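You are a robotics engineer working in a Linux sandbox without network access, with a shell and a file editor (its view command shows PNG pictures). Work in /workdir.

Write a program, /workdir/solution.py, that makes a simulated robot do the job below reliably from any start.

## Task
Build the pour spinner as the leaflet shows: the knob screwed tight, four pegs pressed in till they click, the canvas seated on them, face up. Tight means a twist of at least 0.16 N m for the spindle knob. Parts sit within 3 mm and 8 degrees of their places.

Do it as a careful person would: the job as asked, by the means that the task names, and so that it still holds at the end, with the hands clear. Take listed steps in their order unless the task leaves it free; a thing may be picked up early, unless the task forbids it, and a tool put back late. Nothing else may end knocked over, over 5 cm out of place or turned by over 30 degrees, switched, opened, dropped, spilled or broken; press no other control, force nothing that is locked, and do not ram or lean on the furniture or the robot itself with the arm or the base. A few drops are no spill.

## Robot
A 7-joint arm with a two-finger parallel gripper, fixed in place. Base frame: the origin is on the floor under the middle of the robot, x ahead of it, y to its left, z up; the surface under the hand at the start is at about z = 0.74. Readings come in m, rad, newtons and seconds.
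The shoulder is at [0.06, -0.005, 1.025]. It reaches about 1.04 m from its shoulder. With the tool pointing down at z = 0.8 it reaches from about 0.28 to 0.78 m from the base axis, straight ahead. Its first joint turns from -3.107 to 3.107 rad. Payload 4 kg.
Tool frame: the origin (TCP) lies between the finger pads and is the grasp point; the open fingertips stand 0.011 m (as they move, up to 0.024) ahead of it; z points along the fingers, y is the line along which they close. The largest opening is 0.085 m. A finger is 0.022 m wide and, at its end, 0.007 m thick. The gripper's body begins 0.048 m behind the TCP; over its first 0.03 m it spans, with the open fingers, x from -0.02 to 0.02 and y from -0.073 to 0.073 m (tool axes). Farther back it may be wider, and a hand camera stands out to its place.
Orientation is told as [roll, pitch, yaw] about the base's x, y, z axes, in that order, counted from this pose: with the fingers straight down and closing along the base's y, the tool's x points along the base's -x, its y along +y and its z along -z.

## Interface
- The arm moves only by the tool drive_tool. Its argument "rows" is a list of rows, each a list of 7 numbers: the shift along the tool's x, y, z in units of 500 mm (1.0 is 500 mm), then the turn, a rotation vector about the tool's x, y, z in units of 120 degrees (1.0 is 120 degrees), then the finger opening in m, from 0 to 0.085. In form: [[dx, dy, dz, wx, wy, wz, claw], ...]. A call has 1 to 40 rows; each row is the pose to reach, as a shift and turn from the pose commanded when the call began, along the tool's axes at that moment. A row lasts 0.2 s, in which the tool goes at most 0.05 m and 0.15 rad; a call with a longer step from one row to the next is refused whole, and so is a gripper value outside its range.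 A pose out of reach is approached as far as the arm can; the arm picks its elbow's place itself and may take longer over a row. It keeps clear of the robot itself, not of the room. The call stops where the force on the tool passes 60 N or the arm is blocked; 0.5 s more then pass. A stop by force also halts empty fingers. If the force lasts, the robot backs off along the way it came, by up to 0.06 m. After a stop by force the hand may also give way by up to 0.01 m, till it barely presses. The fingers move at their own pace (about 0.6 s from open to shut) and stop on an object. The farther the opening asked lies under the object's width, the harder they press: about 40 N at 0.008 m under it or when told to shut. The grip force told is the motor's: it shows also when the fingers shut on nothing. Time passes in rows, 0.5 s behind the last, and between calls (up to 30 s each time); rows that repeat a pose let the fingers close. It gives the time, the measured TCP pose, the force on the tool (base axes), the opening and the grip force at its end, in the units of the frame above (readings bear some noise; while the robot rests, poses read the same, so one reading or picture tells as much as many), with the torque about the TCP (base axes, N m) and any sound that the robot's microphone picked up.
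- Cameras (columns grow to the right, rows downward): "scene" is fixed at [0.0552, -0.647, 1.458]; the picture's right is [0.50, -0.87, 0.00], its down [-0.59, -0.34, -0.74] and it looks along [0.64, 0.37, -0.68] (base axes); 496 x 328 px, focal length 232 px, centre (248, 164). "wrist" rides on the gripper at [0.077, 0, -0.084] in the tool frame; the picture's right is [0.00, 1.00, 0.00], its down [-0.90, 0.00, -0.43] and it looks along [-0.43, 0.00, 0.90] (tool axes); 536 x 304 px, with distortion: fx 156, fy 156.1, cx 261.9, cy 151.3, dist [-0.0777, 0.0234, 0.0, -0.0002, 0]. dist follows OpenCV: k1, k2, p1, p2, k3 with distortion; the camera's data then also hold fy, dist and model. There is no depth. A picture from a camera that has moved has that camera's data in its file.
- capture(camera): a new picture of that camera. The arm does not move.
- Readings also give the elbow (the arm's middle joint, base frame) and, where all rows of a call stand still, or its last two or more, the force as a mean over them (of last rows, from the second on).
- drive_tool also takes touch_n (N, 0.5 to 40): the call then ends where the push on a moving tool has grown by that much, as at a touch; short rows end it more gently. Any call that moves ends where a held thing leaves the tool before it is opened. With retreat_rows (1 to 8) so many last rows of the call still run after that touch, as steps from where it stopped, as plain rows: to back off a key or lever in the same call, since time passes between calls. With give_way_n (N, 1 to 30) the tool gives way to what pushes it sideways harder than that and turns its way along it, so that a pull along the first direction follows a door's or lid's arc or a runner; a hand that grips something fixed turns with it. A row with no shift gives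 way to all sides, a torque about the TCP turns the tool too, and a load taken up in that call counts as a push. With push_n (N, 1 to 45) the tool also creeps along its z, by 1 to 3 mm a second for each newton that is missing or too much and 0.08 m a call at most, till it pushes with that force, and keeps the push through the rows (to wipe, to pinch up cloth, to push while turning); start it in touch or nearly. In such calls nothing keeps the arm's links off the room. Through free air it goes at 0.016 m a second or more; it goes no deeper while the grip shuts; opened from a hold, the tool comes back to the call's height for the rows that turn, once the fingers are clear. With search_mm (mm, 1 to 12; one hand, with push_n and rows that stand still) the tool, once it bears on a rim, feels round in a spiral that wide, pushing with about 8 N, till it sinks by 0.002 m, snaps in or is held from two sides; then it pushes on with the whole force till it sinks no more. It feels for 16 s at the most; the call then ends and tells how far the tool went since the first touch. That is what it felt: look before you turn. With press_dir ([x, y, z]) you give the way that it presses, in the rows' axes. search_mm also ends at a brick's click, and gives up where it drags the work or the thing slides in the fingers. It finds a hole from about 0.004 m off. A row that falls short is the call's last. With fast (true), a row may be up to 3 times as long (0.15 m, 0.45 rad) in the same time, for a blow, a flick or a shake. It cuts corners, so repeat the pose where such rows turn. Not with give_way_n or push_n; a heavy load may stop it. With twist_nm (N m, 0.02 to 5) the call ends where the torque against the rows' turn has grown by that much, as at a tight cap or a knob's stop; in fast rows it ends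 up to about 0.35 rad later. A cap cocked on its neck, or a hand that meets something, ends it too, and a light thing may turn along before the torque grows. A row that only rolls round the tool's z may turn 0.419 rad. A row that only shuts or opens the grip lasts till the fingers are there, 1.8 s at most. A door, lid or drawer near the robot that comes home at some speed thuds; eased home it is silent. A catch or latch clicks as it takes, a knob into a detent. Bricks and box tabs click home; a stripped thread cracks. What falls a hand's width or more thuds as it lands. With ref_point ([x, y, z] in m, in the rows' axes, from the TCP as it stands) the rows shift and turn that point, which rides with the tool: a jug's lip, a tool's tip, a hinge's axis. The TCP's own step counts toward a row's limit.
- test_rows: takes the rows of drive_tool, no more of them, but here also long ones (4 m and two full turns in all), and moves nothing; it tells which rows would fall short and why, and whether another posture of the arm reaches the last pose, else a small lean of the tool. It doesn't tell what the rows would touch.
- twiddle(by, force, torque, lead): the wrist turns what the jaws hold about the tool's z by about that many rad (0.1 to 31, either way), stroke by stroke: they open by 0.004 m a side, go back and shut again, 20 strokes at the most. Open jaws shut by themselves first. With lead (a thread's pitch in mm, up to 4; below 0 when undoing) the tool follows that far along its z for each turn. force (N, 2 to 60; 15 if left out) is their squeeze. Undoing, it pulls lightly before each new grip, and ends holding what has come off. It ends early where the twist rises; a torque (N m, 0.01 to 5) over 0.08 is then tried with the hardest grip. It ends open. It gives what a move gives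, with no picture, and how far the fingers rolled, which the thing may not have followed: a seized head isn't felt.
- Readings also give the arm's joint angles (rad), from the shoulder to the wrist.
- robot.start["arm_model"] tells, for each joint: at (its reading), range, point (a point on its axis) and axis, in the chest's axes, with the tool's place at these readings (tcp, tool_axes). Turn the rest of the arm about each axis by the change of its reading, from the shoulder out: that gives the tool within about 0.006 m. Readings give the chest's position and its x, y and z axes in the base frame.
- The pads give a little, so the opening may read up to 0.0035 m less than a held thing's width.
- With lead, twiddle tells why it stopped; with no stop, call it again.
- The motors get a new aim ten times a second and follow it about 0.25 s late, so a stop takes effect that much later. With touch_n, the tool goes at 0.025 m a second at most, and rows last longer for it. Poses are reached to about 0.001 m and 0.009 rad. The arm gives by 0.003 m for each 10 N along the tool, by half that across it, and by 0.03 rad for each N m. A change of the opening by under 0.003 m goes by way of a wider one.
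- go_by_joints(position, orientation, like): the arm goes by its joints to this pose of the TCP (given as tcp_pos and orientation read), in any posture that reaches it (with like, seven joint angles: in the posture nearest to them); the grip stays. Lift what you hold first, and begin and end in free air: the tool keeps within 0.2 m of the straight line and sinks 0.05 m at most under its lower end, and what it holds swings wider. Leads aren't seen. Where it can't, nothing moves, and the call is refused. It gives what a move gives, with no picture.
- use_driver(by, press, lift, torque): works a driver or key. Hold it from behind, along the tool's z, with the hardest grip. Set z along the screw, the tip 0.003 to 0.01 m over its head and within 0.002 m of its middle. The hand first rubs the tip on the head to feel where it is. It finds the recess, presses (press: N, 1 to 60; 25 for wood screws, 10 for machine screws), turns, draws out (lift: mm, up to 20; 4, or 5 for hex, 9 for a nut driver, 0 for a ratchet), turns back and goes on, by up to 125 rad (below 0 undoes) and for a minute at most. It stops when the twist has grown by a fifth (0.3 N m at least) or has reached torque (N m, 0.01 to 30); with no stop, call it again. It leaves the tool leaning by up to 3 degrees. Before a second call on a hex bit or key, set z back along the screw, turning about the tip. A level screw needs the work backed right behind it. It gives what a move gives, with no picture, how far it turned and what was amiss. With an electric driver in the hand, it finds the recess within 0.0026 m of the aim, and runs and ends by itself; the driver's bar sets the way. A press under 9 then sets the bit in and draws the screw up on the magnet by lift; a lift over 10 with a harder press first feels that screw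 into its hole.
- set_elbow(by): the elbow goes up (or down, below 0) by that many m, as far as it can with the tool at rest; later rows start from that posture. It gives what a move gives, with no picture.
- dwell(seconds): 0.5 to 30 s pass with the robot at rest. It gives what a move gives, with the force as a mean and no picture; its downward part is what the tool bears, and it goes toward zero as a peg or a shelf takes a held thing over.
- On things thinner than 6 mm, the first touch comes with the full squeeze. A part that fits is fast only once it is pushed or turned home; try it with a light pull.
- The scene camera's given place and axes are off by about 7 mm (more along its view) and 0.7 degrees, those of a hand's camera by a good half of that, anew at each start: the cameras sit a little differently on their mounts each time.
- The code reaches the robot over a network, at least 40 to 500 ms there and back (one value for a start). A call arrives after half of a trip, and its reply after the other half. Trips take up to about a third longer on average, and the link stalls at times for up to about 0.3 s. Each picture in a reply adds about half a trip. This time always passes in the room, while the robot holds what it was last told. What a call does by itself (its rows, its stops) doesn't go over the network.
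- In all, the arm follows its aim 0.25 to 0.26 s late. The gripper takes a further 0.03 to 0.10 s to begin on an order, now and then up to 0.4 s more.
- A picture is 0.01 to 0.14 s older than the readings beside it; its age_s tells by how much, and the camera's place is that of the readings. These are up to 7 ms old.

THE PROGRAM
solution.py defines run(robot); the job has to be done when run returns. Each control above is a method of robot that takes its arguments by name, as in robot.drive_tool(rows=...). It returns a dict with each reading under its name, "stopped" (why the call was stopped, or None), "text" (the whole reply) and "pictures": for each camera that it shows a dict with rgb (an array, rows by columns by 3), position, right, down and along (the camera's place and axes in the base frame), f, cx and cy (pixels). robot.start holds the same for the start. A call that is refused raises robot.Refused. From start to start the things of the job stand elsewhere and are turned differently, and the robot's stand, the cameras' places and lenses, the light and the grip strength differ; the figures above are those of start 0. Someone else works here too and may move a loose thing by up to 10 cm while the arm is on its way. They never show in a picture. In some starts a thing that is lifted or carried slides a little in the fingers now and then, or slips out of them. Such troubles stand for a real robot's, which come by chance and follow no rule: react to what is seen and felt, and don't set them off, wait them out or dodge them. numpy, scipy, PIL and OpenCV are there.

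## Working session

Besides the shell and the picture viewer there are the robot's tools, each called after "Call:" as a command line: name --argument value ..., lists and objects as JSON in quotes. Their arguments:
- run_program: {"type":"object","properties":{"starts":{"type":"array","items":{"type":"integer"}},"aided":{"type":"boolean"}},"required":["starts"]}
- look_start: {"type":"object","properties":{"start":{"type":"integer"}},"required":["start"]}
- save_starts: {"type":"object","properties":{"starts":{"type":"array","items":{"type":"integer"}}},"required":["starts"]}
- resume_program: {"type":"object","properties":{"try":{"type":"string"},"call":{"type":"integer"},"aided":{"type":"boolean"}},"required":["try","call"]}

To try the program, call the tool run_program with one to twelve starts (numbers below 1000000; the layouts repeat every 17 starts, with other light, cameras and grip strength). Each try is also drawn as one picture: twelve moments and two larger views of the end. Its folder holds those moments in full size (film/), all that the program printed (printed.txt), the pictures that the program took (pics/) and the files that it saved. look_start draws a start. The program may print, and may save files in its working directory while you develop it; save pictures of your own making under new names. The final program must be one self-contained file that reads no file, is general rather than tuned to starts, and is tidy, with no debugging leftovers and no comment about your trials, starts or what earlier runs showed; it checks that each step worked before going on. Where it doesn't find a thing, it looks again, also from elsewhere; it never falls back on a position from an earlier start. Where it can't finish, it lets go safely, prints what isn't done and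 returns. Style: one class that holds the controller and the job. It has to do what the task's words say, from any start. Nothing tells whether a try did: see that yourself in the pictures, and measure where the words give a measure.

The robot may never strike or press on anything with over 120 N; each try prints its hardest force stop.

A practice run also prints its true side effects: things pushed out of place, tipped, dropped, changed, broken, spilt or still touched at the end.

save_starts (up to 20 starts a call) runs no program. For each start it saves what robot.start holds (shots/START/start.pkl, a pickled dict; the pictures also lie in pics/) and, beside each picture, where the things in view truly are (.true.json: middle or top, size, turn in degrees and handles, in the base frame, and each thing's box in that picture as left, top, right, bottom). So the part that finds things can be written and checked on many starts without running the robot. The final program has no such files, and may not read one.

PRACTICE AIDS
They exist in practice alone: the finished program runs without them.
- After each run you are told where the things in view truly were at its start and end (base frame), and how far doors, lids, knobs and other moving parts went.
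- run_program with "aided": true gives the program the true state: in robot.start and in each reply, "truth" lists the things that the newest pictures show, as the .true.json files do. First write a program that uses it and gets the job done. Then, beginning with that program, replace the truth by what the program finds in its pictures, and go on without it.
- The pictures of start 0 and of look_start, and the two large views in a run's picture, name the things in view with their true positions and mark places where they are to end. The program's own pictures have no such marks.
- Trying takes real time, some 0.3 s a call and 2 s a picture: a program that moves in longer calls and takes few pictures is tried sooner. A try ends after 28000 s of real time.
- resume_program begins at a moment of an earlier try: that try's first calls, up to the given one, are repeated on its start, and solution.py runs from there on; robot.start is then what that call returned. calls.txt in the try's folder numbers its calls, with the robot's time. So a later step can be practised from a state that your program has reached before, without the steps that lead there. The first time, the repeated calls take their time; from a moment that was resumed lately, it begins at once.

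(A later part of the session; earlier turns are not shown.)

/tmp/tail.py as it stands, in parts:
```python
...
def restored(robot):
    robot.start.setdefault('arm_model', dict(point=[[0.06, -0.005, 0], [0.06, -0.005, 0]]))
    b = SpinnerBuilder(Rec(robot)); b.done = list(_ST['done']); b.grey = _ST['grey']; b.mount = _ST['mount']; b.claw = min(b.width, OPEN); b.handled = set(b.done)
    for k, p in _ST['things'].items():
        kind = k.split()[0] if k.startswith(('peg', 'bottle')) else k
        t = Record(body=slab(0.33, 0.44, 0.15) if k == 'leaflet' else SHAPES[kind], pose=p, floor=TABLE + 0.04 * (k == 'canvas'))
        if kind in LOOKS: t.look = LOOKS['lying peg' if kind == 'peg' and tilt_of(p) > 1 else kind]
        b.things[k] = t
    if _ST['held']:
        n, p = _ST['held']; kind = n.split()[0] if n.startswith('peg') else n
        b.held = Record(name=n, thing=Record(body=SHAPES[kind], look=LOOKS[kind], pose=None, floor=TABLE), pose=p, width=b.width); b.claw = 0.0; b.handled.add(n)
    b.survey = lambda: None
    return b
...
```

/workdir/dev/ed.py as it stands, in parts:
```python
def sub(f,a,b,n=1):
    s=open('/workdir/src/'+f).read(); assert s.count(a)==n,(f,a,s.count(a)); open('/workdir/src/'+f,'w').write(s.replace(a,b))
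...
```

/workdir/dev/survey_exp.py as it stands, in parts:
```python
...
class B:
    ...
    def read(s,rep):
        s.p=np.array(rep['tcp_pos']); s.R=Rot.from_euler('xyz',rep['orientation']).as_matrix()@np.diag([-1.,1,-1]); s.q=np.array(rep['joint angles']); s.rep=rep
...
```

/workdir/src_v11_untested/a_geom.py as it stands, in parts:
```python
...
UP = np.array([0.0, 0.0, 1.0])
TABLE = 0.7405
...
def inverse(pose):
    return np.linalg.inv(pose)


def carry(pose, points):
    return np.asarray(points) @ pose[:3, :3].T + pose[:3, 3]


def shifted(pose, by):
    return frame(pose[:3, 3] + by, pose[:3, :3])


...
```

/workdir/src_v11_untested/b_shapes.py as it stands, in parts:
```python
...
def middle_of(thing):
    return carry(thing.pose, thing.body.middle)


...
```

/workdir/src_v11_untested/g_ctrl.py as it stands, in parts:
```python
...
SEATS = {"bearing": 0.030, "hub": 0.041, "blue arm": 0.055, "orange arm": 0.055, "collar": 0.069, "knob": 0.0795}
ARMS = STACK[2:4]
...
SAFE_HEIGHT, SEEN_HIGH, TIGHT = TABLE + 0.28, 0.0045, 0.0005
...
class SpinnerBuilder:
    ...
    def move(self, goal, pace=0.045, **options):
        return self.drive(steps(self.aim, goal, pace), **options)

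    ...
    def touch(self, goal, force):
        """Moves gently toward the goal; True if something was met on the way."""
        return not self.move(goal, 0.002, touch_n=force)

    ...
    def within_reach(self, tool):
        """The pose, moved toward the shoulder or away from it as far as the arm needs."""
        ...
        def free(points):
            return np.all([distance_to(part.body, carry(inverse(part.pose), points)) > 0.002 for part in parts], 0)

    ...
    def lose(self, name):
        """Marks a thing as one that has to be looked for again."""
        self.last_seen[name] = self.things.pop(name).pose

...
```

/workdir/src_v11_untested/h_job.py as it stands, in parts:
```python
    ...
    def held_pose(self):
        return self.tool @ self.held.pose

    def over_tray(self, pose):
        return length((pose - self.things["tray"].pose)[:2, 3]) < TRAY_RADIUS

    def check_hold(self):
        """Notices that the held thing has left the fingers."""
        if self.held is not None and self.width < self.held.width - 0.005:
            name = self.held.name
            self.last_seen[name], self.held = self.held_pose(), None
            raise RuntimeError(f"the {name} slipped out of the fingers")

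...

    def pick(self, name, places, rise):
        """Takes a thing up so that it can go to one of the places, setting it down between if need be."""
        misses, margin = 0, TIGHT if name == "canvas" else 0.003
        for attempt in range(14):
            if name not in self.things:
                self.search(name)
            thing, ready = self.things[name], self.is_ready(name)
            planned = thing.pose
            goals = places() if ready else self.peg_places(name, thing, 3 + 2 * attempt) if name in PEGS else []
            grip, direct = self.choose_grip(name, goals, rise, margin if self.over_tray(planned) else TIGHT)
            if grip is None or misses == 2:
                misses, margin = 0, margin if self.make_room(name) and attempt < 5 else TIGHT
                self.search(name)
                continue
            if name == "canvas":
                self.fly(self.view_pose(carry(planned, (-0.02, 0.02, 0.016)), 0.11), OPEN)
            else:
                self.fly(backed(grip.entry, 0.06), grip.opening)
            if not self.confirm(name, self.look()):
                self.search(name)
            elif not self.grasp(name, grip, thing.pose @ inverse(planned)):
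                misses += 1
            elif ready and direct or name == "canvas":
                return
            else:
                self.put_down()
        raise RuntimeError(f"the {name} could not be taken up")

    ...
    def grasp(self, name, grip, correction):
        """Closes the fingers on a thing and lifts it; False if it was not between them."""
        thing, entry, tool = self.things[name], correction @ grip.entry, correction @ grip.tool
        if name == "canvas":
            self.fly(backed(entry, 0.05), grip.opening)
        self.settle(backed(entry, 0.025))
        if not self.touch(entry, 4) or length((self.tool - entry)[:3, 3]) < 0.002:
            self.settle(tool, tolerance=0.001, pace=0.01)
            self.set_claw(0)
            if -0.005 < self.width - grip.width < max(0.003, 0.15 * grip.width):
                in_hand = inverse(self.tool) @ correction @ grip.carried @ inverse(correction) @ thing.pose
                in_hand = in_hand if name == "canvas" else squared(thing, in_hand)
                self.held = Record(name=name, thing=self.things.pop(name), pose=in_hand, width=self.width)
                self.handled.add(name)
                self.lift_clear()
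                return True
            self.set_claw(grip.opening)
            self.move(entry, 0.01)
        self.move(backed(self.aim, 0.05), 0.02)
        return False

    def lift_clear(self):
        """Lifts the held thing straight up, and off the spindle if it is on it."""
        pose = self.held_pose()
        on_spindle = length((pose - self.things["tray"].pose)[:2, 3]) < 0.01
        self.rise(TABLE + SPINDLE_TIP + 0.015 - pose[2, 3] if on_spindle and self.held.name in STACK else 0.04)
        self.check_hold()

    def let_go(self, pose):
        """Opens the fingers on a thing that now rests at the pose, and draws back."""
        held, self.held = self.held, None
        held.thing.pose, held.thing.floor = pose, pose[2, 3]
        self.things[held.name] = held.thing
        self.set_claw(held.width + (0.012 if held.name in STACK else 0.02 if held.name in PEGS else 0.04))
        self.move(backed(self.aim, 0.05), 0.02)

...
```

```bash
cd /workdir; cat > /tmp/e.py <<'EOF'
exec(open('/workdir/dev/ed.py').read())
sub('h_job.py','''    def pick(self, name, places, rise):
''','''    def is_covered(self, thing):
        """Whether a thing lies under one of the fitted arms, on which it would catch when lifted."""
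        points = thing.body.middle + np.vstack([k / 3 * (thing.body.points - thing.body.middle) for k in range(4)])
        under = [carry(inverse(self.things[name].pose) @ thing.pose, points).T for name in ARMS if name in self.done]
        return any(np.any((abs(x) < 0.088) & (abs(y) < 0.011) & (z < -0.004)) for x, y, z in under)

    def pick(self, name, places, rise):
''')
sub('h_job.py','''            if grip is None or misses == 2:
''','''            if grip is None or misses == 2 or margin > TIGHT and self.is_covered(thing):
''')
sub('h_job.py','''        """Closes the fingers on a thing and lifts it; False if it was not between them."""''','''        """Closes the fingers on a thing and lifts it; False if it was not between them or did not come free."""''')
sub('h_job.py','''                self.handled.add(name)
                self.lift_clear()
                return True
''','''                self.handled.add(name)
                if "blue arm" in self.done and self.over_tray(thing.pose) and middle_of(thing)[2] < TABLE + SEATS[ARMS[0]]:
                    return self.lift_past_arms()
                self.lift_clear()
                return True
''')
sub('h_job.py','''    def let_go(self, pose):
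''','''    def lift_past_arms(self):
        """Lifts the held thing gently out of the tray; if it catches on an arm, sets it back and returns False."""
        start, pose, name = self.aim, self.held_pose(), self.held.name
        caught = self.touch(self.within_reach(shifted(start, 0.06 * UP)), 4)
        self.check_hold()
        if caught:
            self.move(start, 0.005)
            self.let_go(pose)
            self.lose(name)
        return not caught

    def let_go(self, pose):
''')
sub('h_job.py','''                if "blue arm" in self.done and self.over_tray(thing.pose) and middle_of(thing)[2] < TABLE + SEATS[ARMS[0]]:
''','''                low_in_tray = self.over_tray(thing.pose) and middle_of(thing)[2] < TABLE + SEATS["blue arm"]
                if low_in_tray and "blue arm" in self.done:
''')
EOF
python /tmp/e.py; awk 'length>120' src/*.py; python dev/mkresume.py 042_start221 50 > /tmp/tail.py; dev/mk /tmp/tail.py; cat dev/dbg.py | head -120; grep -n "PRINT\|== " runs/042_start221/log.txt | cut -c1-150 | head -40
```

```text
2190 solution.py

# ======== debugging wrapper (development only) ========
import pickle, builtins, time, traceback, functools
np.set_printoptions(precision=4, suppress=True, linewidth=220)
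_log = open('log.txt', 'w')
def LOG(*a): builtins.print(*a, file=_log, flush=True)
def print(*a): LOG('PRINT', *a); builtins.print(*a)
_N = {'ball bearing':'bearing','hub disc':'hub','brass collar':'collar','blue spinner arm':'blue arm','orange spinner arm':'orange arm','spindle knob':'knob','canvas peg':'peg','square canvas':'canvas','peg rack':'rack','canvas rest':'rest','spinner base':'tray'}
class Rec:
    def __init__(s, r): s.r = r; s.start = r.start; s.Refused = r.Refused; s.n = 0; s.canvas = False; s.pics = 0; s.truth = r.start.get('truth'); s.f = open('calls.pkl', 'wb'); pickle.dump(r.start, s.f)
    def __getattr__(s, k):
        def f(**kw):
            s.n += 1
            try: rep = getattr(s.r, k)(**kw)
            except s.Refused as e: LOG('REFUSED', k, e); raise
            pickle.dump((k, kw, rep), s.f); s.f.flush()
            if k == 'capture': s.truth = rep.get('truth'); s.pics += 1
            else:
                odd = {a: b for a, b in rep.items() if not a.startswith('stopped') and a not in ('mean force','tcp_pos','orientation','ft_force','moment','grip_width','gripper_force','stops so far','time_s','text','pictures','truth','joint angles','elbow','chest position','chest axes',"joints allow a turn about the tool's z of")}
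                LOG(f'    #{s.n}', k[:5], len(kw.get('rows', ())), {a: b for a, b in kw.items() if a != 'rows'} or '', rep.get('tcp_pos'), 'F', rep.get('ft_force'), rep.get('moment') if 'touch_n' in kw or s.canvas else '', 'w', rep.get('grip_width'), 't', rep.get('time_s'), (rep.get('stopped') or '')[:70], odd or '')
            return rep
        return f
def true_of(b, name, pose):
    kind = 'peg' if name.startswith('peg') else name
    h = SHAPES[kind].points[:, 2].max() if kind != 'tray' else 0.09
    c = carry(pose, h / 2 * UP)
    L = [t for t in b.robot.truth or [] if _N.get(t['name']) == kind]
    if not L: return f'{name} at {c.round(4)} tilt {np.degrees(tilt_of(pose)):.1f}'
    t = min(L, key=lambda t: length(np.array(t['centre']) - c)); e = (c - np.array(t['centre']) - 0.0005 * UP) * 1000
    y = f" yawerr {np.degrees(wrap(bearing_of(pose[:3,0])-np.radians(t['yaw']),np.pi/2)):.1f}" if kind.endswith('arm') or kind == 'canvas' else ''
    return f"{name} true {t['centre']} err {e.round(1)} tilt {np.degrees(tilt_of(pose)):.1f}/{t['tilt']}{y}"
_fit = fit; _last = [None]
def fit(*a, **k): r = _fit(*a, **k); _last[0] = r; return r
def sup(): return f'sup {_last[0].support:.2f}/{_last[0].seen:.0f}'
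def hook(name, after=None, before=None):
    if not hasattr(SpinnerBuilder, name): return
    f = getattr(SpinnerBuilder, name)
    def g(s, *a, **k):
        if before: LOG(before(s, *a))
        t0 = time.process_time(); r = f(s, *a, **k); dt = time.process_time() - t0
        if after: LOG(after(s, r, *a), f'[{dt:.0f}s]' if dt > 3 else '')
        return r
    setattr(SpinnerBuilder, name, g)
def _look(s, r):
    pickle.dump(dict(things={k: v.pose for k, v in s.things.items()}, held=s.held and (s.held.name, s.held.pose), truth=s.robot.truth, grey=s.grey, mount=s.mount, tool=s.tool, width=s.width, call=s.robot.n, done=list(s.done)), open(f'v{s.robot.pics:03d}.pkl', 'wb'))
    return f'  look v{s.robot.pics} #{s.robot.n}' + (' ' + true_of(s, 'canvas', s.tool @ s.held.pose) if s.held and s.held.name == 'canvas' else '')
hook('look', _look)
hook('survey', lambda s, r: 'SURVEY mount ' + str((s.mount[:3, 3] * 1000).round(1)) + '\n' + '\n'.join(f'  {k} {t.pose[:3,3].round(3)} {getattr(t,"score",0):.2f}' for k, t in s.things.items()))
hook('confirm', lambda s, r, n, v: f'  confirm {r} {sup()} ' + true_of(s, n, s.things[n].pose))
hook('check_in_hand', lambda s, r, v: f'  in hand {sup()} {(s.held.pose[:3,3]*1000).round(1)} ' + true_of(s, s.held.name, s.tool @ s.held.pose), lambda s, v: f'  prior         {(s.held.pose[:3,3]*1000).round(1)} ' + true_of(s, s.held.name, s.tool @ s.held.pose))
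hook('find_spindle', lambda s, r, v: f'  spindle {sup()} {r[:2]} ' + true_of(s, 'tray', s.things['tray'].pose))
hook('find_rotor', lambda s, r, v: f'  rotor {r} {sup()} yaw {np.degrees(bearing_of(s.things["blue arm"].pose[:3,0])):.1f} ' + true_of(s, 'blue arm', s.things['blue arm'].pose))
hook('height_on_spindle', lambda s, r, n, v: f'  height {r and round(r*1000,1)} ' + true_of(s, n, s.things[n].pose))
hook('choose_grip', lambda s, r, n, *a: f'  grip {n} NONE' if r[0] is None else f'  grip {n} direct {r[1]} cost {r[0].cost:.2f} lean {np.degrees(tilt_of(-r[0].tool)):.0f} open {r[0].opening:.3f} posture {np.round(posture(s.shoulder,r[0].tool),2)}')
hook('spot', lambda s, r, n, *a: f'  spot {n} {[(t.pose[:3,3].round(3),round(t.score,2),round(tilt_of(t.pose),1)) for t in r]}')
hook('spot_fallen', lambda s, r, n, *a: f'  fallen {n} ' + (f'S {r[0].score:.2f} floor {r[0].floor-TABLE:.3f} ' + true_of(s, n, r[0].pose) if r else 'NONE'))
hook('let_go', lambda s, r, p: f'  let go tilt {np.degrees(tilt_of(p)):.0f}')
hook('touch', lambda s, r, *a: f'  touch {r}' + (f' z {(s.tool@s.held.pose)[2,3]-TABLE:.4f}' if s.held else ''))
hook('measure_canvas', lambda s, r: f'  seated {r[1]} off {((s.things["canvas"].pose-s.things["tray"].pose)[:3,3]*1000-105*UP).round(1)} ' + true_of(s, 'canvas', s.things['canvas'].pose))
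hook('feel_in', lambda s, r, *a: f'  feel {r} clicks {s.clicks}' + (f' z {s.held_pose()[2,3]-TABLE:.4f}' if s.held else ''))
hook('twist_knob', lambda s, r, *a: f'  twist {r}')
hook('grasp', lambda s, r, *a: f'  grasp {r} w {s.width}')
for _n in ('make_room', 'turn_rotor', 'drag', 'nudge_canvas', 'inspect_rotor', 'stack', 'press_peg', 'search', 'put_down', 'by_joints', 'lay_canvas'): hook(_n, None, lambda s, *a, n=_n: f'== {n} {a[0] if a and isinstance(a[0],str) else ""} #{s.robot.n}')
_lc = SpinnerBuilder.lay_canvas
def lay_canvas(s, n): s.robot.canvas = True; return _lc(s, n)
SpinnerBuilder.lay_canvas = lay_canvas
def run(robot):
    b = SpinnerBuilder(Rec(robot))
    try: b.build()
    except Exception: LOG(traceback.format_exc()); raise
    LOG('END', b.done, 'cpu', time.process_time())
51:== stack bearing #22
87:== stack hub #45
119:== stack blue arm #64
154:== stack orange arm #86
187:== stack collar #105
221:== stack knob #127
258:== press_peg peg 1 #149
290:== press_peg peg 2 #169
322:== press_peg peg 3 #189
346:== inspect_rotor  #204
352:PRINT the peg 3 slipped out of the fingers; trying again
353:== press_peg peg 3 #207
354:== search peg 3 #207
414:== put_down  #245
430:== search peg 3 #253
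474:== search peg 3 #283
508:== make_room peg 3 #305
509:== drag  #305
520:== search peg 3 #314
564:== search peg 3 #344
605:== make_room peg 3 #372
606:== drag  #372
618:== search peg 3 #381
665:== make_room peg 3 #409
666:== drag  #409
676:== search peg 3 #416
723:== make_room peg 3 #444
724:== drag  #444
735:== search peg 3 #452
782:== make_room peg 3 #480
783:== drag  #480
793:== search peg 3 #487
840:== make_room peg 3 #515
841:== drag  #515
853:== search peg 3 #524
899:PRINT the peg 3 is nowhere to be seen; trying again
900:== by_joints  #552
903:== press_peg peg 4 #554
919:== put_down  #565
948:== inspect_rotor  #581call 235
```

```bash
cd /workdir; sed -i "s/    b.survey = lambda: None/    b.survey = lambda: None; b.handled.add('peg 3'); b.lose('peg 3')/" /tmp/tail.py; dev/mk /tmp/tail.py; sed -n 385,412p runs/042_start221/log.txt | cut -c1-190
```

```text
2190 solution.py
    #226 drive 10  [0.5414, -0.3409, 0.9508] F [-0.4, 0.3, 0.1]  w 0.0854 t 537.9  
  look v46 #227 
  spindle sup 0.55/722 [ 0.6226 -0.3188] tray true [0.621, -0.32, 0.785] err [1.6 1.2 0. ] tilt 0.0/0 
  rotor True sup 0.76/786 yaw -91.6 blue arm true [0.621, -0.32, 0.802] err [1.2 1.2 1.1] tilt 1.7/0 yawerr 0.4 
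    #228 drive 9  [0.4016, -0.4403, 0.9613] F [0.3, 0.3, -0.4]  w 0.0854 t 540.6  
  look v47 #229 
    #230 drive 7  [0.5809, -0.4397, 0.9694] F [-0.4, 0.3, 0.6]  w 0.0854 t 543.0  
  look v48 #231 
  spindle sup 0.51/784 [ 0.6217 -0.3199] tray true [0.621, -0.32, 0.785] err [0.7 0.1 0. ] tilt 0.0/0 
  rotor True sup 0.78/442 yaw -91.8 blue arm true [0.621, -0.32, 0.802] err [0.3 0.4 1.2] tilt 0.7/0 yawerr 0.2 
    #232 drive 5  [0.5594, -0.5913, 0.9687] F [-0.3, -0.3, -0.7]  w 0.0854 t 544.9  
  look v49 #233 
    #234 drive 6  [0.3802, -0.6097, 0.9606] F [1.3, 0.2, 0.5]  w 0.0854 t 546.9  
  look v50 #235 
  spot peg 3 [(array([ 0.664, -0.35 ,  0.759]), np.float64(0.53), 1.5)] [5s]
  grip peg 3 direct True cost 11.68 lean 0 open 0.071 posture [0.7  1.29 0.17] 
    #236 drive 14  [0.6787, -0.3249, 0.8327] F [0.2, 0.1, -0.3]  w 0.071 t 556.0  
  look v51 #237 
  confirm True sup 0.70/63 peg 3 true [0.676, -0.325, 0.76] err [-0.  -0.3  1. ] tilt 83.7/83 
    #238 drive 1  [0.6776, -0.3269, 0.7987] F [-0.4, -0.3, 1.9]  w 0.071 t 557.0  
    #239 drive 1  [0.6761, -0.3252, 0.7964] F [0.1, -0.3, 0.6]  w 0.071 t 558.0  
    #240 drive 1  [0.6754, -0.3247, 0.7978] F [0.6, -0.3, -0.2]  w 0.071 t 558.9  
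    #241 drive 1  [0.6763, -0.3256, 0.7991] F [0.3, 0.4, -0.4]  w 0.071 t 559.7  
    #242 drive 13 {'touch_n': 4} [0.6747, -0.3267, 0.7744] F [0.2, 0.6, 0.5] [0.01, 0.01, 0.0] w 0.071 t 562.9  
  touch False 
    #243 drive 1  [0.6759, -0.3252, 0.7733] F [-0.1, 0.1, 0.0]  w 0.071 t 563.7  
    #244 drive 1  [0.6763, -0.3252, 0.7747] F [0.1, -0.5, 1.2]  w 0.0551 t 565.2  
    #245 drive 3  [0.6732, -0.3219, 0.8012] F [4.1, 0.4, -11.4]  w 0.0551 t 566.6  
```

Call:
resume_program --try "042_start221" --call 235 --aided true

```text
start 221: the program crashed; ended at 547 s after 0 calls; force stops 0; side effects: none; picture: runs/044_start221/film.png
truly, at the start (base frame, m): ball bearing middle [0.501, 0.108, 0.745], turned -154.0 degrees; hub disc middle [0.684, -0.111, 0.747], turned -69.0 degrees; brass collar middle [0.331, -0.234, 0.745], turned 91.0 degrees; blue spinner arm middle [0.771, 0.033, 0.747], turned -102.0 degrees; orange spinner arm middle [0.519, -0.042, 0.747], turned 103.0 degrees; square canvas middle [0.719, -0.624, 0.788], turned -89.0 degrees; canvas peg middle [0.486, -0.575, 0.767], turned -162.0 degrees; canvas peg middle [0.371, -0.54, 0.75], turned 111.0 degrees; canvas peg middle [0.388, -0.355, 0.767], turned 135.0 degrees; canvas peg middle [0.451, -0.349, 0.767], turned -141.0 degrees; spindle knob middle [0.654, 0.019, 0.749], turned 99.0 degrees; spinner base middle [0.621, -0.32, 0.785], turned -90.0 degrees; peg rack middle [0.475, -0.498, 0.748], turned -91.0 degrees
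truly, at the end (base frame, m): ball bearing middle [0.621, -0.32, 0.775], turned 161.0 degrees; hub disc middle [0.621, -0.32, 0.788], turned -85.0 degrees; brass collar middle [0.621, -0.32, 0.814], turned 104.0 degrees; blue spinner arm middle [0.621, -0.32, 0.802], turned 88.0 degrees; orange spinner arm middle [0.621, -0.32, 0.802], turned 179.0 degrees; square canvas middle [0.719, -0.624, 0.788], turned -89.0 degrees; canvas peg middle [0.371, -0.54, 0.75], turned 111.0 degrees; canvas peg middle [0.549, -0.319, 0.828], turned 163.0 degrees; canvas peg middle [0.624, -0.248, 0.827], turned -123.0 degrees; spindle knob middle [0.621, -0.32, 0.828], turned 74.0 degrees; peg rack middle [0.475, -0.498, 0.748], turned -91.0 degrees; canvas rest middle [0.719, -0.624, 0.76], turned -89.0 degrees; spinner base middle [0.621, -0.32, 0.785], turned -90.0 degrees
Traceback (most recent call last):
  File "solution.py", line 2187, in run
    b = restored(robot)
  File "solution.py", line 2184, in restored
    b.survey = lambda: None; b.handled.add('peg 3'); b.lose('peg 3')
                                                     ~~~~~~^^^^^^^^^
  File "solution.py", line 1427, in lose
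    self.last_seen[name] = self.things.pop(name).pose
                           ~~~~~~~~~~~~~~~^^^^^^
KeyError: 'peg 3'
```

```bash
cd /workdir; sed -i "s/b.lose('peg 3')/b.last_seen['peg 3'] = upright((0.69,-0.32,0.83))/" /tmp/tail.py; dev/mk /tmp/tail.py
```

```text
2190 solution.py
```

Call:
resume_program --try "042_start221" --call 235 --aided true

```text
start 221: the program ran to its end; ended at 1013 s after 244 calls; force stops 0; side effects: none; picture: runs/045_start221/film.png
truly, at the start (base frame, m): ball bearing middle [0.501, 0.108, 0.745], turned -154.0 degrees; hub disc middle [0.684, -0.111, 0.747], turned -69.0 degrees; brass collar middle [0.331, -0.234, 0.745], turned 91.0 degrees; blue spinner arm middle [0.771, 0.033, 0.747], turned -102.0 degrees; orange spinner arm middle [0.519, -0.042, 0.747], turned 103.0 degrees; square canvas middle [0.719, -0.624, 0.788], turned -89.0 degrees; canvas peg middle [0.486, -0.575, 0.767], turned -162.0 degrees; canvas peg middle [0.371, -0.54, 0.75], turned 111.0 degrees; canvas peg middle [0.388, -0.355, 0.767], turned 135.0 degrees; canvas peg middle [0.451, -0.349, 0.767], turned -141.0 degrees; spindle knob middle [0.654, 0.019, 0.749], turned 99.0 degrees; spinner base middle [0.621, -0.32, 0.785], turned -90.0 degrees; peg rack middle [0.475, -0.498, 0.748], turned -91.0 degrees
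truly, at the end (base frame, m): blue spinner arm middle [0.621, -0.32, 0.802], turned 170.0 degrees; orange spinner arm middle [0.621, -0.32, 0.802], turned -102.0 degrees; square canvas middle [0.622, -0.321, 0.853], turned -146.0 degrees; spinner base middle [0.621, -0.32, 0.785], turned -90.0 degrees; pour spinner leaflet middle [0.874, -0.291, 0.873], turned -91.0 degrees; peg rack middle [0.475, -0.498, 0.748], turned -91.0 degrees; canvas rest middle [0.719, -0.624, 0.76], turned -89.0 degrees
The pour spinner is built.
```

```bash
cd /workdir; grep -v "^    #" runs/045_start221/log.txt | cut -c1-170 | head -150
```

```text
== press_peg peg 3 #0
== search peg 3 #0
  look v1 #2 
  spindle sup 0.61/838 [ 0.6201 -0.3189] tray true [0.621, -0.32, 0.785] err [-0.9  1.1  0. ] tilt 0.0/0 
  rotor True sup 0.77/593 yaw -91.6 blue arm true [0.621, -0.32, 0.802] err [-0.9  1.5  0.5] tilt 1.0/0 yawerr 0.4 
  look v2 #4 
  spindle sup 0.60/839 [ 0.6213 -0.319 ] tray true [0.621, -0.32, 0.785] err [0.3 1.  0. ] tilt 0.0/0 
  rotor True sup 0.77/646 yaw -91.7 blue arm true [0.621, -0.32, 0.802] err [0.2 1.4 0.3] tilt 1.0/0 yawerr 0.3 
  spot peg 3 [(array([ 0.555, -0.224,  0.759]), np.float64(0.4), 1.5)] 
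  look v3 #6 
  spindle sup 0.62/854 [ 0.6205 -0.3201] tray true [0.621, -0.32, 0.785] err [-0.5 -0.1  0. ] tilt 0.0/0 
  rotor True sup 0.66/770 yaw -91.4 blue arm true [0.621, -0.32, 0.802] err [-0.6  0.7  0.4] tilt 1.0/0 yawerr 0.6 
  spot peg 3 [(array([ 0.557, -0.221,  0.759]), np.float64(0.39), 1.5)] 
  look v4 #8 
  look v5 #10 
  spindle sup 0.75/385 [ 0.621  -0.3192] tray true [0.621, -0.32, 0.785] err [0.  0.8 0. ] tilt 0.0/0 
  rotor True sup 0.36/261 yaw -95.7 blue arm true [0.621, -0.32, 0.802] err [-0.2  1.4  0.3] tilt 0.6/0 yawerr -3.7 
  look v6 #12 
  look v7 #14 
  look v8 #16 
  spindle sup 0.54/744 [ 0.6208 -0.3197] tray true [0.621, -0.32, 0.785] err [-0.2  0.3  0. ] tilt 0.0/0 
  rotor True sup 0.78/420 yaw -92.2 blue arm true [0.621, -0.32, 0.802] err [-0.2  0.8  0.7] tilt 0.7/0 yawerr -0.2 
  look v9 #18 
  look v10 #20 
  spindle sup 0.55/727 [ 0.622  -0.3184] tray true [0.621, -0.32, 0.785] err [1.  1.6 0. ] tilt 0.0/0 
  rotor True sup 0.78/789 yaw -91.6 blue arm true [0.621, -0.32, 0.802] err [0.7 1.5 0.9] tilt 1.7/0 yawerr 0.4 
  look v11 #22 
  look v12 #24 
  spindle sup 0.53/780 [ 0.6215 -0.3197] tray true [0.621, -0.32, 0.785] err [0.5 0.3 0. ] tilt 0.0/0 
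  rotor True sup 0.77/438 yaw -91.8 blue arm true [0.621, -0.32, 0.802] err [0.1 0.6 1.1] tilt 0.8/0 yawerr 0.2 
  look v13 #26 
  look v14 #28 
  spot peg 3 [(array([ 0.663, -0.35 ,  0.759]), np.float64(0.51), 1.5)] [4s]
  grip peg 3 direct True cost 11.67 lean 0 open 0.071 posture [0.7  1.29 0.15] 
== make_room peg 3 #28
== inspect_rotor  #28
  look v15 #30 
  spindle sup 0.64/889 [ 0.62   -0.3195] tray true [0.621, -0.32, 0.785] err [-1.   0.5  0. ] tilt 0.0/0 
  rotor True sup 0.66/769 yaw -91.3 blue arm true [0.621, -0.32, 0.802] err [-1.3  0.8  0.9] tilt 0.2/0 yawerr 0.7 
== turn_rotor  #30
  touch False 
== inspect_rotor  #38
  look v16 #40 
  spindle sup 0.60/870 [ 0.6213 -0.3201] tray true [0.621, -0.32, 0.785] err [ 0.3 -0.1  0. ] tilt 0.0/0 
  rotor True sup 0.64/856 yaw -56.2 blue arm true [0.621, -0.319, 0.802] err [ 0.4 -0.7  0.8] tilt 1.8/0 yawerr -0.2 
== search peg 3 #40
  look v17 #42 
  spindle sup 0.58/873 [ 0.6209 -0.3196] tray true [0.621, -0.32, 0.785] err [-0.1  0.4  0. ] tilt 0.0/0 
  rotor True sup 0.76/667 yaw -56.6 blue arm true [0.621, -0.319, 0.802] err [0.1 0.1 0.8] tilt 2.2/0 yawerr -0.6 
  look v18 #44 
  spindle sup 0.60/852 [ 0.6217 -0.3193] tray true [0.621, -0.32, 0.785] err [0.7 0.7 0. ] tilt 0.0/0 
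  rotor True sup 0.62/628 yaw -56.6 blue arm true [0.621, -0.319, 0.802] err [ 0.8 -0.1  0.7] tilt 1.5/0 yawerr -0.6 
  spot peg 3 [(array([ 0.664, -0.349,  0.759]), np.float64(0.61), 1.5)] 
  grip peg 3 NONE 
== make_room peg 3 #44
== inspect_rotor  #44
  look v19 #46 
  spindle sup 0.60/867 [ 0.6213 -0.3198] tray true [0.621, -0.32, 0.785] err [0.3 0.2 0. ] tilt 0.0/0 
  rotor True sup 0.69/777 yaw -56.3 blue arm true [0.621, -0.319, 0.802] err [ 0.5 -0.3  0.5] tilt 1.6/0 yawerr -0.3 
== drag  #46
  touch True 
== search peg 3 #55
  look v20 #57 
  spindle sup 0.57/873 [ 0.6214 -0.3204] tray true [0.621, -0.32, 0.785] err [ 0.4 -0.4  0. ] tilt 0.0/0 
  rotor True sup 0.67/690 yaw -47.1 blue arm true [0.621, -0.32, 0.802] err [-0.2  0.2  1.3] tilt 2.6/0 yawerr 0.9 
  look v21 #59 
  spindle sup 0.59/853 [ 0.6218 -0.3188] tray true [0.621, -0.32, 0.785] err [0.8 1.2 0. ] tilt 0.0/0 
  rotor True sup 0.61/739 yaw -46.8 blue arm true [0.621, -0.32, 0.802] err [0.4 1.8 1.3] tilt 1.0/0 yawerr 1.2 
  spot peg 3 [(array([ 0.654, -0.341,  0.759]), np.float64(0.55), 1.5)] 
  grip peg 3 NONE 
== make_room peg 3 #59
== inspect_rotor  #59
  look v22 #61 
  spindle sup 0.58/891 [ 0.6212 -0.3201] tray true [0.621, -0.32, 0.785] err [ 0.2 -0.1  0. ] tilt 0.0/0 
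  rotor True sup 0.58/773 yaw -47.6 blue arm true [0.621, -0.32, 0.802] err [-0.4  0.5  1.3] tilt 1.1/0 yawerr 0.4 
== drag  #61
  touch False 
  touch True 
== search peg 3 #69
  look v23 #71 
  spindle sup 0.54/893 [ 0.621  -0.3215] tray true [0.621, -0.32, 0.785] err [ 0.  -1.5  0. ] tilt 0.0/0 
  rotor True sup 0.69/682 yaw -47.0 blue arm true [0.621, -0.32, 0.802] err [-0.9 -1.1  1.5] tilt 2.0/0 yawerr 1.0 
  look v24 #73 
  spindle sup 0.59/855 [ 0.6218 -0.3194] tray true [0.621, -0.32, 0.785] err [0.8 0.6 0. ] tilt 0.0/0 
  rotor True sup 0.63/731 yaw -46.3 blue arm true [0.621, -0.32, 0.802] err [0.2 1.  1.3] tilt 0.4/0 yawerr 1.7 
  spot peg 3 [(array([ 0.653, -0.343,  0.759]), np.float64(0.52), 1.5)] 
  look v25 #75 
  spindle sup 0.63/857 [ 0.6205 -0.3198] tray true [0.621, -0.32, 0.785] err [-0.5  0.2  0. ] tilt 0.0/0 
  rotor True sup 0.64/734 yaw -46.7 blue arm true [0.621, -0.32, 0.802] err [-0.9  0.6  1.5] tilt 0.9/0 yawerr 1.3 
  spot peg 3 [(array([ 0.653, -0.342,  0.759]), np.float64(0.51), 1.5)] 
  grip peg 3 NONE 
== make_room peg 3 #75
== inspect_rotor  #75
  look v26 #77 
  spindle sup 0.59/875 [ 0.6214 -0.32  ] tray true [0.621, -0.32, 0.785] err [ 0.4 -0.   0. ] tilt 0.0/0 
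  rotor True sup 0.67/774 yaw -46.6 blue arm true [0.621, -0.32, 0.802] err [-0.5  0.2  1.4] tilt 2.0/0 yawerr 1.4 
== drag  #77
  touch False 
  touch True 
== search peg 3 #85
  look v27 #87 
  spindle sup 0.56/893 [ 0.6215 -0.3199] tray true [0.621, -0.32, 0.785] err [0.5 0.1 0. ] tilt 0.0/0 
  rotor True sup 0.70/678 yaw -46.7 blue arm true [0.621, -0.32, 0.802] err [-0.5  0.1  1.3] tilt 1.6/0 yawerr 1.3 
  look v28 #89 
  spindle sup 0.61/861 [ 0.6217 -0.3191] tray true [0.621, -0.32, 0.785] err [0.7 0.9 0. ] tilt 0.0/0 
  rotor True sup 0.63/742 yaw -46.5 blue arm true [0.621, -0.32, 0.802] err [-0.2  1.1  1.3] tilt 0.7/0 yawerr 1.5 
  spot peg 3 [(array([ 0.675, -0.322,  0.759]), np.float64(0.7), 1.5)] 
  grip peg 3 NONE 
== make_room peg 3 #89
== inspect_rotor  #89
  look v29 #91 
  spindle sup 0.58/872 [ 0.6217 -0.3198] tray true [0.621, -0.32, 0.785] err [0.7 0.2 0. ] tilt 0.0/0 
  rotor True sup 0.66/776 yaw -46.6 blue arm true [0.621, -0.32, 0.802] err [-0.6  0.1  1.4] tilt 1.8/0 yawerr 1.4 
== turn_rotor  #91
  touch False 
== inspect_rotor  #99
  look v30 #101 
  spindle sup 0.62/889 [ 0.6208 -0.3193] tray true [0.621, -0.32, 0.785] err [-0.2  0.7  0. ] tilt 0.0/0 
  rotor True sup 0.55/708 yaw -34.0 blue arm true [0.621, -0.319, 0.802] err [-0.9  0.2  1.5] tilt 1.7/0 yawerr -0.0 
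== search peg 3 #101
  look v31 #103 
  spindle sup 0.53/854 [ 0.6221 -0.32  ] tray true [0.621, -0.32, 0.785] err [ 1.1 -0.   0. ] tilt 0.0/0 
  rotor True sup 0.77/675 yaw -34.5 blue arm true [0.621, -0.319, 0.802] err [ 0.4 -0.3  1.6] tilt 2.2/0 yawerr -0.5 
  look v32 #105 
  spindle sup 0.61/842 [ 0.6216 -0.3191] tray true [0.621, -0.32, 0.785] err [0.6 0.9 0. ] tilt 0.0/0 
  rotor True sup 0.72/694 yaw -35.0 blue arm true [0.621, -0.319, 0.802] err [0.2 0.2 1.4] tilt 2.5/0 yawerr -1.0 
  spot peg 3 [(array([ 0.674, -0.322,  0.759]), np.float64(0.59), 1.5)] 
  grip peg 3 NONE 
== make_room peg 3 #105
== inspect_rotor  #105
  look v33 #107 
  spindle sup 0.59/874 [ 0.6217 -0.3202] tray true [0.621, -0.32, 0.785] err [ 0.7 -0.2  0. ] tilt 0.0/0 
  rotor True sup 0.64/663 yaw -34.7 blue arm true [0.621, -0.319, 0.802] err [ 0.5 -0.5  1.3] tilt 1.9/0 yawerr -0.7 
== drag  #107
  touch False 
  touch True 
== search peg 3 #115
  look v34 #117 
  spindle sup 0.55/854 [ 0.6217 -0.3202] tray true [0.621, -0.32, 0.785] err [ 0.7 -0.2  0. ] tilt 0.0/0 
  rotor True sup 0.70/655 yaw -10.1 blue arm true [0.621, -0.32, 0.802] err [0.1 0.1 1.3] tilt 2.3/0 yawerr 0.9 
  look v35 #119 
  spindle sup 0.58/844 [ 0.6222 -0.3193] tray true [0.621, -0.32, 0.785] err [1.2 0.7 0. ] tilt 0.0/0 
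  rotor True sup 0.63/679 yaw -10.1 blue arm true [0.621, -0.32, 0.802] err [0.2 0.5 1.8] tilt 3.0/0 yawerr 0.9 
  spot peg 3 [(array([ 0.665, -0.315,  0.759]), np.float64(0.58), 1.5)] 
  grip peg 3 direct False cost 5.62 lean 51 open 0.026 posture [ 0.71  1.55 -2.36] 
  look v36 #123 
  confirm True sup 0.76/167 peg 3 true [0.68, -0.292, 0.76] err [0.3 1.  1. ] tilt 83.7/83 
  touch False 
  touch False z 0.0788 
  grasp True w 0.0159 
```

```bash
cd /workdir; python dev/mkresume.py 042_start235 59 > /tmp/tail.py; dev/mk /tmp/tail.py;  grep -n "seated\|PRINT\|look v5[89]\|look v60" runs/042_start235/log.txt | cut -c1-170 | head -20
```

```text
2190 solution.py
139:PRINT the blue arm slipped out of the fingers; trying again
569:  seated False off [  3.1 -11.4   8.2] canvas true [0.624, -0.333, 0.861] err [-0.1 -0.8  0. ] tilt 9.9/10 yawerr -0.2 
594:  seated False off [ 2.2 -6.2  5. ] canvas true [0.624, -0.327, 0.858] err [-0.5 -1.1 -0. ] tilt 7.1/8 yawerr -0.2 
617:  seated False off [ 0.7 -5.7  5.2] canvas true [0.622, -0.327, 0.858] err [-0.1 -0.6  0.1] tilt 7.4/8 yawerr 0.0 
646:  seated False off [-0.5 -4.8  5.2] canvas true [0.621, -0.326, 0.858] err [-0.3 -0.7  0.2] tilt 7.0/8 yawerr 0.3 
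669:  look v58 #430 
671:  seated False off [-2.5 -4.2  3.3] canvas true [0.619, -0.325, 0.856] err [-0.5 -0.8  0.3] tilt 5.1/5 yawerr -0.1 
684:  look v59 #440 
686:  seated False off [ 2.7 -5.   3.1] canvas true [0.624, -0.326, 0.856] err [-0.3 -0.6  0.1] tilt 5.0/5 yawerr -0.3 
698:  look v60 #449 
700:  seated False off [-2.7 -4.4  3.5] canvas true [0.618, -0.326, 0.856] err [ 0.1 -0.   0.4] tilt 5.0/5 yawerr 0.3 
716:  seated False off [ 2.8 -4.7  3.3] canvas true [0.624, -0.326, 0.856] err [-0.6 -0.4  0.3] tilt 4.9/5 yawerr 0.5 
727:PRINT the canvas is not down in the middle of the pegs; trying again
732:  seated False off [-4.8 -4.7  2.9] canvas true [0.616, -0.326, 0.856] err [-0.3 -0.3 -0.2] tilt 5.4/6 yawerr 0.4 
748:  seated False off [-1.8 -4.2  3.1] canvas true [0.619, -0.325, 0.856] err [-0.3 -0.9  0. ] tilt 5.4/5 yawerr -0.0 
762:  seated False off [-0.7 -3.8  3.3] canvas true [0.62, -0.325, 0.856] err [-0.1 -0.4  0.2] tilt 5.2/5 yawerr 0.4 
788:  seated False off [-5.3 -4.1  2.9] canvas true [0.615, -0.325, 0.856] err [ 0.3 -0.7 -0.1] tilt 5.5/5 yawerr -0.0 
803:  seated False off [-0.9 -3.8  3.2] canvas true [0.62, -0.325, 0.856] err [-0.3 -0.4  0.2] tilt 5.2/5 yawerr -0.3 
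831:  seated False off [-4.9 -3.8  3.1] canvas true [0.616, -0.325, 0.856] err [-0.3 -0.4  0.1] tilt 5.2/5 yawerr -0.2 
847:  seated False off [ 3.7 -4.3  3.3] canvas true [0.625, -0.325, 0.856] err [-0.3 -1.   0.3] tilt 4.9/5 yawerr -0.2 call 440
```

Call:
resume_program --try "042_start235" --call 440 --aided true

```text
start 235: the program ran to its end; ended at 1022 s after 72 calls; force stops 0; side effects: none; picture: runs/046_start235/film.png
truly, at the start (base frame, m): ball bearing middle [0.717, -0.108, 0.745], turned -166.0 degrees; hub disc middle [0.616, 0.045, 0.747], turned 96.0 degrees; brass collar middle [0.723, -0.021, 0.745], turned -58.0 degrees; blue spinner arm middle [0.449, 0.089, 0.747], turned 40.0 degrees; orange spinner arm middle [0.565, -0.05, 0.747], turned -25.0 degrees; square canvas middle [0.608, -0.697, 0.788], turned -116.0 degrees; canvas peg middle [0.454, -0.384, 0.767], turned 139.0 degrees; canvas peg middle [0.696, -0.547, 0.75], turned 170.0 degrees; canvas peg middle [0.485, -0.561, 0.767], turned -150.0 degrees; canvas peg middle [0.818, -0.57, 0.767], turned -133.0 degrees; spindle knob middle [0.635, -0.149, 0.749], turned -69.0 degrees
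truly, at the end (base frame, m): blue spinner arm middle [0.621, -0.32, 0.802], turned -89.0 degrees; orange spinner arm middle [0.621, -0.32, 0.802], turned 0.0 degrees; square canvas middle [0.621, -0.32, 0.854], turned -134.0 degrees; spinner base middle [0.621, -0.32, 0.785], turned -90.0 degrees; pour spinner leaflet middle [0.879, -0.313, 0.873], turned -94.0 degrees; peg rack middle [0.611, -0.501, 0.748], turned -88.0 degrees
The pour spinner is built.
```

```bash
cd /workdir; cat runs/046_start235/log.txt | cut -c1-190 | head -150
```

```text
== lay_canvas canvas #0
  grip canvas direct False cost 0.15 lean 89 open 0.030 posture [ 0.39  1.59 -1.55] 
    #1 drive 2  [0.5645, -0.3107, 0.9766] F [0.0, 0.2, -0.3] [-0.02, 0.01, 0.0] w 0.0853 t 906.0  
  look v1 #2 
  confirm True sup 0.84/278 canvas true [0.624, -0.326, 0.856] err [-0.4 -0.4  0.3] tilt 5.1/5 yawerr -0.3 
    #3 drive 4  [0.5559, -0.3102, 0.976] F [-0.7, 0.3, -0.2] [0.0, -0.04, -0.01] w 0.0303 t 908.6  
    #4 drive 4  [0.543, -0.3136, 0.9759] F [-0.2, -0.7, -0.2] [-0.01, -0.01, -0.02] w 0.0303 t 910.2  
    #5 drive 4  [0.5308, -0.3128, 0.9745] F [-0.3, 0.2, -0.4] [0.04, 0.03, 0.01] w 0.0303 t 911.7  
    #6 drive 4  [0.5181, -0.3129, 0.9741] F [0.1, 1.2, -1.0] [-0.05, -0.02, -0.07] w 0.0303 t 913.2  
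    #7 drive 4  [0.506, -0.3164, 0.9772] F [-0.7, 0.2, 0.8] [-0.03, 0.03, 0.01] w 0.0303 t 914.6  
    #8 drive 4  [0.4936, -0.3157, 0.9767] F [0.2, 0.4, 0.1] [-0.03, 0.0, 0.0] w 0.0303 t 916.4  
    #9 drive 4  [0.4822, -0.3154, 0.9763] F [0.4, -0.6, 0.2] [0.01, -0.02, 0.05] w 0.0303 t 917.9  
    #10 drive 4  [0.4707, -0.3173, 0.9762] F [0.8, 0.0, 0.9] [-0.01, -0.03, -0.02] w 0.0303 t 919.5  
    #11 drive 4  [0.4662, -0.318, 0.9011] F [-0.2, 0.9, 1.1] [0.0, 0.01, 0.05] w 0.0303 t 921.7  
    #12 drive 1  [0.464, -0.319, 0.8625] F [0.1, 0.0, -0.8] [0.02, -0.04, -0.01] w 0.0303 t 922.7  
    #13 drive 1  [0.4886, -0.3202, 0.8615] F [0.6, -0.3, -0.5] [0.0, 0.0, 0.04] w 0.0303 t 923.5  
    #14 drive 1  [0.4896, -0.3196, 0.8606] F [0.5, 0.4, 0.5] [0.01, 0.02, -0.02] w 0.0303 t 924.4  
    #15 drive 1  [0.49, -0.3186, 0.8586] F [0.4, 0.4, 1.3] [-0.01, 0.05, 0.0] w 0.0303 t 925.3  
    #16 drive 1  [0.4909, -0.3187, 0.8589] F [0.8, -0.5, 0.0] [-0.01, 0.01, 0.0] w 0.0303 t 926.1  
    #17 drive 13 {'touch_n': 4} [0.5164, -0.3196, 0.8576] F [0.4, -0.2, 0.3] [-0.02, -0.04, 0.05] w 0.0303 t 929.4  
  touch False 
    #18 drive 1  [0.5149, -0.3198, 0.8579] F [0.7, 0.9, 0.0] [-0.01, 0.0, 0.0] w 0.0303 t 930.3  
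    #19 drive 1  [0.5137, -0.3198, 0.8604] F [0.1, 0.1, -0.3] [-0.02, -0.04, -0.02] w 0.0303 t 931.1  
    #20 drive 1  [0.5137, -0.3199, 0.8603] F [0.1, -0.4, 0.3] [-0.08, 0.03, -0.02] w 0.0115 t 932.2  
    #21 drive 3  [0.5137, -0.3201, 0.8994] F [-1.0, 0.4, -1.5] [-0.01, 0.11, 0.03] w 0.0115 t 933.4  
  grasp True w 0.0115 
  look v2 #22 canvas true [0.624, -0.326, 0.896] err [ 0.6 -0.7 -1.1] tilt 5.3/5 yawerr -0.4 
  rotor True sup 0.56/632 yaw -89.6 blue arm true [0.621, -0.32, 0.802] err [-0.4 -0.8  0.5] tilt 0.7/0 yawerr 0.4 
    #23 drive 2  [0.509, -0.3224, 0.884] F [-0.4, 0.7, -0.8] [0.0, 0.11, -0.05] w 0.0115 t 934.9  
    #24 drive 2  [0.51, -0.3217, 0.8706] F [0.6, 0.0, -0.5] [0.01, 0.06, 0.01] w 0.0115 t 936.0  
    #25 drive 1  [0.5083, -0.3222, 0.8707] F [-0.5, -0.3, -0.2] [0.0, 0.11, -0.03] w 0.0115 t 936.9  
    #26 drive 1  [0.508, -0.3212, 0.8706] F [0.1, 0.5, -1.1] [-0.01, 0.07, 0.01] w 0.0115 t 937.7  
    #27 drive 9 {'touch_n': 2.5} [0.5075, -0.3199, 0.8573] F [0.5, 0.6, 0.9] [0.07, -0.06, 0.07] w 0.0115 t 940.3 stopped in row 9: the force on the tool changed by as much as was aske 
  touch True z 0.1081 
    #28 drive 2  [0.5078, -0.3211, 0.8704] F [0.0, 0.1, -0.7] [0.02, 0.07, -0.01] w 0.0115 t 941.4  
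    #29 drive 1  [0.5047, -0.3187, 0.8701] F [1.0, -0.3, -1.4] [-0.02, 0.07, 0.03] w 0.0115 t 942.2  
    #30 drive 8 {'touch_n': 2.5} [0.5057, -0.3195, 0.8581] F [1.5, 0.7, 0.9] [0.01, -0.05, 0.01] w 0.0115 t 944.6 stopped in row 8: the force on the tool changed by as much as was aske 
  touch True z 0.1094 
    #31 drive 2  [0.5062, -0.3183, 0.8699] F [-1.0, -0.5, -0.5] [0.0, 0.04, -0.01] w 0.0115 t 945.9  
    #32 drive 1  [0.5038, -0.3232, 0.8699] F [0.5, -0.2, -0.9] [0.01, 0.08, 0.01] w 0.0115 t 946.7  
    #33 drive 1  [0.5051, -0.3241, 0.8705] F [0.2, 0.2, -0.2] [0.01, 0.1, -0.02] w 0.0115 t 947.6  
    #34 drive 9 {'touch_n': 2.5} [0.5051, -0.3225, 0.8571] F [0.2, 0.5, 0.4] [0.04, -0.22, 0.0] w 0.0115 t 950.4 stopped in row 9: the force on the tool changed by as much as was aske 
  touch True z 0.1088 
    #35 drive 2  [0.5043, -0.3222, 0.8688] F [0.5, 0.6, -1.4] [-0.03, 0.09, 0.0] w 0.0115 t 951.4  
    #36 drive 1  [0.5001, -0.3207, 0.8696] F [0.4, 0.3, -1.1] [-0.01, 0.1, 0.01] w 0.0115 t 952.3  
    #37 drive 1  [0.5013, -0.3214, 0.8702] F [-0.1, 0.3, -1.3] [0.03, 0.1, -0.02] w 0.0115 t 953.1  
    #38 drive 8 {'touch_n': 2.5} [0.5013, -0.3226, 0.8581] F [0.5, 0.0, 1.0] [0.05, -0.13, -0.01] w 0.0115 t 955.5 stopped in row 8: the force on the tool changed by as much as was aske 
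  touch True z 0.1098 
    #39 drive 2  [0.5006, -0.3221, 0.8702] F [0.2, -0.1, -0.3] [-0.01, 0.11, 0.0] w 0.0115 t 956.5  
    #40 drive 1  [0.511, -0.3183, 0.8704] F [0.0, 0.9, -0.8] [0.01, 0.09, 0.01] w 0.0115 t 957.4  
    #41 drive 9 {'touch_n': 2.5} [0.5116, -0.3197, 0.8542] F [-0.4, 0.2, -0.5] [0.0, 0.11, 0.02] w 0.0115 t 959.9  
  touch False z 0.1045 
    #42 drive 1  [0.5115, -0.32, 0.8544] F [-0.5, -1.0, -0.3] [0.01, 0.02, 0.01] w 0.0514 t 961.1  
    #43 drive 3  [0.4628, -0.3212, 0.8535] F [0.6, 0.1, 0.1] [-0.01, -0.01, 0.0] w 0.0514 t 962.4  
  let go tilt 0 
    #44 drive 4  [0.4688, -0.3205, 0.9619] F [-0.3, -0.2, 0.2] [0.0, -0.02, -0.03] w 0.0855 t 964.1  
    #45 drive 4  [0.4951, -0.318, 0.9607] F [-0.6, -0.3, 0.2] [0.01, 0.02, 0.03] w 0.0855 t 965.6  
    #46 drive 4  [0.5225, -0.3137, 0.9625] F [0.6, -0.3, -0.1] [0.02, -0.01, 0.01] w 0.0855 t 968.9  
    #47 drive 4  [0.5493, -0.3108, 0.9606] F [-0.4, -0.7, -0.2] [0.02, -0.02, 0.01] w 0.0855 t 971.1  
    #48 drive 4  [0.5747, -0.3089, 0.961] F [-0.3, -0.3, -0.1] [0.01, 0.01, -0.03] w 0.0855 t 972.6  
    #49 drive 3  [0.5871, -0.3085, 0.9611] F [0.1, -0.5, 0.5] [-0.02, -0.01, 0.03] w 0.0855 t 974.7  {'out of reach, approached as far as the arm can': 'row 3 (row 3: joint 5, 7 at its end (
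    #50 drive 20  [0.4618, -0.3223, 0.9231] F [-0.4, -0.1, -1.7] [0.03, -0.02, -0.01] w 0.0855 t 979.4  
    #51 drive 2  [0.4647, -0.3211, 0.8538] F [0.6, 0.4, -0.2] [-0.02, -0.01, 0.0] w 0.0855 t 980.5  
== by_joints  #51
    #52 drive 5  [0.4623, -0.322, 1.0233] F [-0.4, -0.7, 1.1] [0.01, 0.0, -0.01] w 0.0855 t 982.3  
    #53 go_by 0 {'position': [0.5947954016411106, -0.3060573751324573, 1.0205000000000002], 'orientation': [0.0, 0.0, 2.6217381288946564], 'like': [-0.5198545246951369, 0.6, 0.0, 1.3, 0.0, 1
    #54 drive 2  [0.5944, -0.3057, 0.9621] F [0.2, 0.5, 0.4] [-0.01, -0.01, 0.01] w 0.0855 t 989.4  
  look v3 #55 
  spindle sup 0.29/885 [ 0.6208 -0.321 ] tray true [0.621, -0.32, 0.785] err [-0.2 -1.   0. ] tilt 0.0/0 
  seated True off [0.6 2.4 1.1] canvas true [0.622, -0.318, 0.854] err [-0.7 -0.5  0.1] tilt 1.0/0 yawerr 0.2 
== nudge_canvas  #55
    #56 drive 12  [0.6906, -0.2489, 0.9111] F [0.3, 0.5, -0.4] [0.0, 0.0, 0.02] w 0.0 t 992.9  
    #57 drive 20 {'touch_n': 3} [0.6889, -0.2489, 0.8724] F [-0.9, 0.2, 0.5] [0.01, 0.02, 0.02] w 0.0 t 997.6  
  touch False 
    #58 drive 1  [0.6902, -0.2486, 0.8722] F [-0.2, -0.9, -0.6] [-0.02, 0.01, -0.03] w 0.0 t 998.5  
    #59 drive 8 {'touch_n': 2.5} [0.6813, -0.2592, 0.8712] F [1.4, 0.8, 0.2] [-0.01, -0.01, 0.0] w 0.0 t 1000.7  
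  touch False 
    #60 drive 2  [0.6897, -0.2481, 0.8711] F [0.2, 0.0, 0.0] [0.03, -0.04, 0.0] w 0.0 t 1001.8  
    #61 drive 3  [0.6896, -0.248, 0.9104] F [-0.7, 0.7, 0.0] [0.04, 0.0, -0.04] w 0.0 t 1003.0  
    #62 drive 13  [0.5487, -0.2525, 0.9134] F [0.2, 0.0, -0.1] [0.03, -0.01, -0.01] w 0.0 t 1006.4  
    #63 drive 20 {'touch_n': 3} [0.5505, -0.2521, 0.8733] F [-1.0, -0.3, 0.0] [0.02, 0.02, -0.04] w 0.0 t 1011.0  
    #64 drive 1 {'touch_n': 3} [0.5507, -0.2516, 0.8722] F [0.5, -1.0, -0.1] [0.03, 0.0, -0.02] w 0.0 t 1011.9  
  touch False 
    #65 drive 1  [0.5492, -0.2532, 0.8724] F [-0.2, -0.6, 0.3] [-0.04, 0.01, -0.01] w 0.0 t 1012.7  
    #66 drive 1  [0.5487, -0.2525, 0.8724] F [0.4, 0.4, -0.4] [0.02, -0.04, 0.0] w 0.0 t 1013.6  
    #67 drive 7 {'touch_n': 2.5} [0.5578, -0.2615, 0.872] F [-0.2, -0.4, 0.4] [0.0, -0.01, 0.01] w 0.0 t 1015.6  
  touch False 
    #68 drive 2  [0.5484, -0.2529, 0.8712] F [-0.2, -0.5, -0.3] [0.01, 0.02, 0.04] w 0.0 t 1016.7  
    #69 drive 3  [0.5473, -0.2518, 0.9123] F [-0.3, 1.0, -0.4] [-0.02, -0.04, -0.01] w 0.0 t 1017.9  
    #70 drive 4  [0.5942, -0.3059, 0.962] F [-0.1, 0.0, -1.4] [0.0, 0.0, -0.01] w 0.085 t 1019.5  
  look v4 #71 
  spindle sup 0.29/885 [ 0.6208 -0.321 ] tray true [0.621, -0.32, 0.785] err [-0.2 -1.   0. ] tilt 0.0/0 
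  seated True off [-0.1 -0.2  1.1] canvas true [0.621, -0.32, 0.854] err [-0.4 -1.1  0.1] tilt 0.9/0 yawerr 0.4 
    #72 drive 4  [0.5964, -0.3069, 1.0421] F [-0.7, -0.4, 0.5] [0.02, 0.0, 0.03] w 0.085 t 1021.5  
PRINT The pour spinner is built.
```

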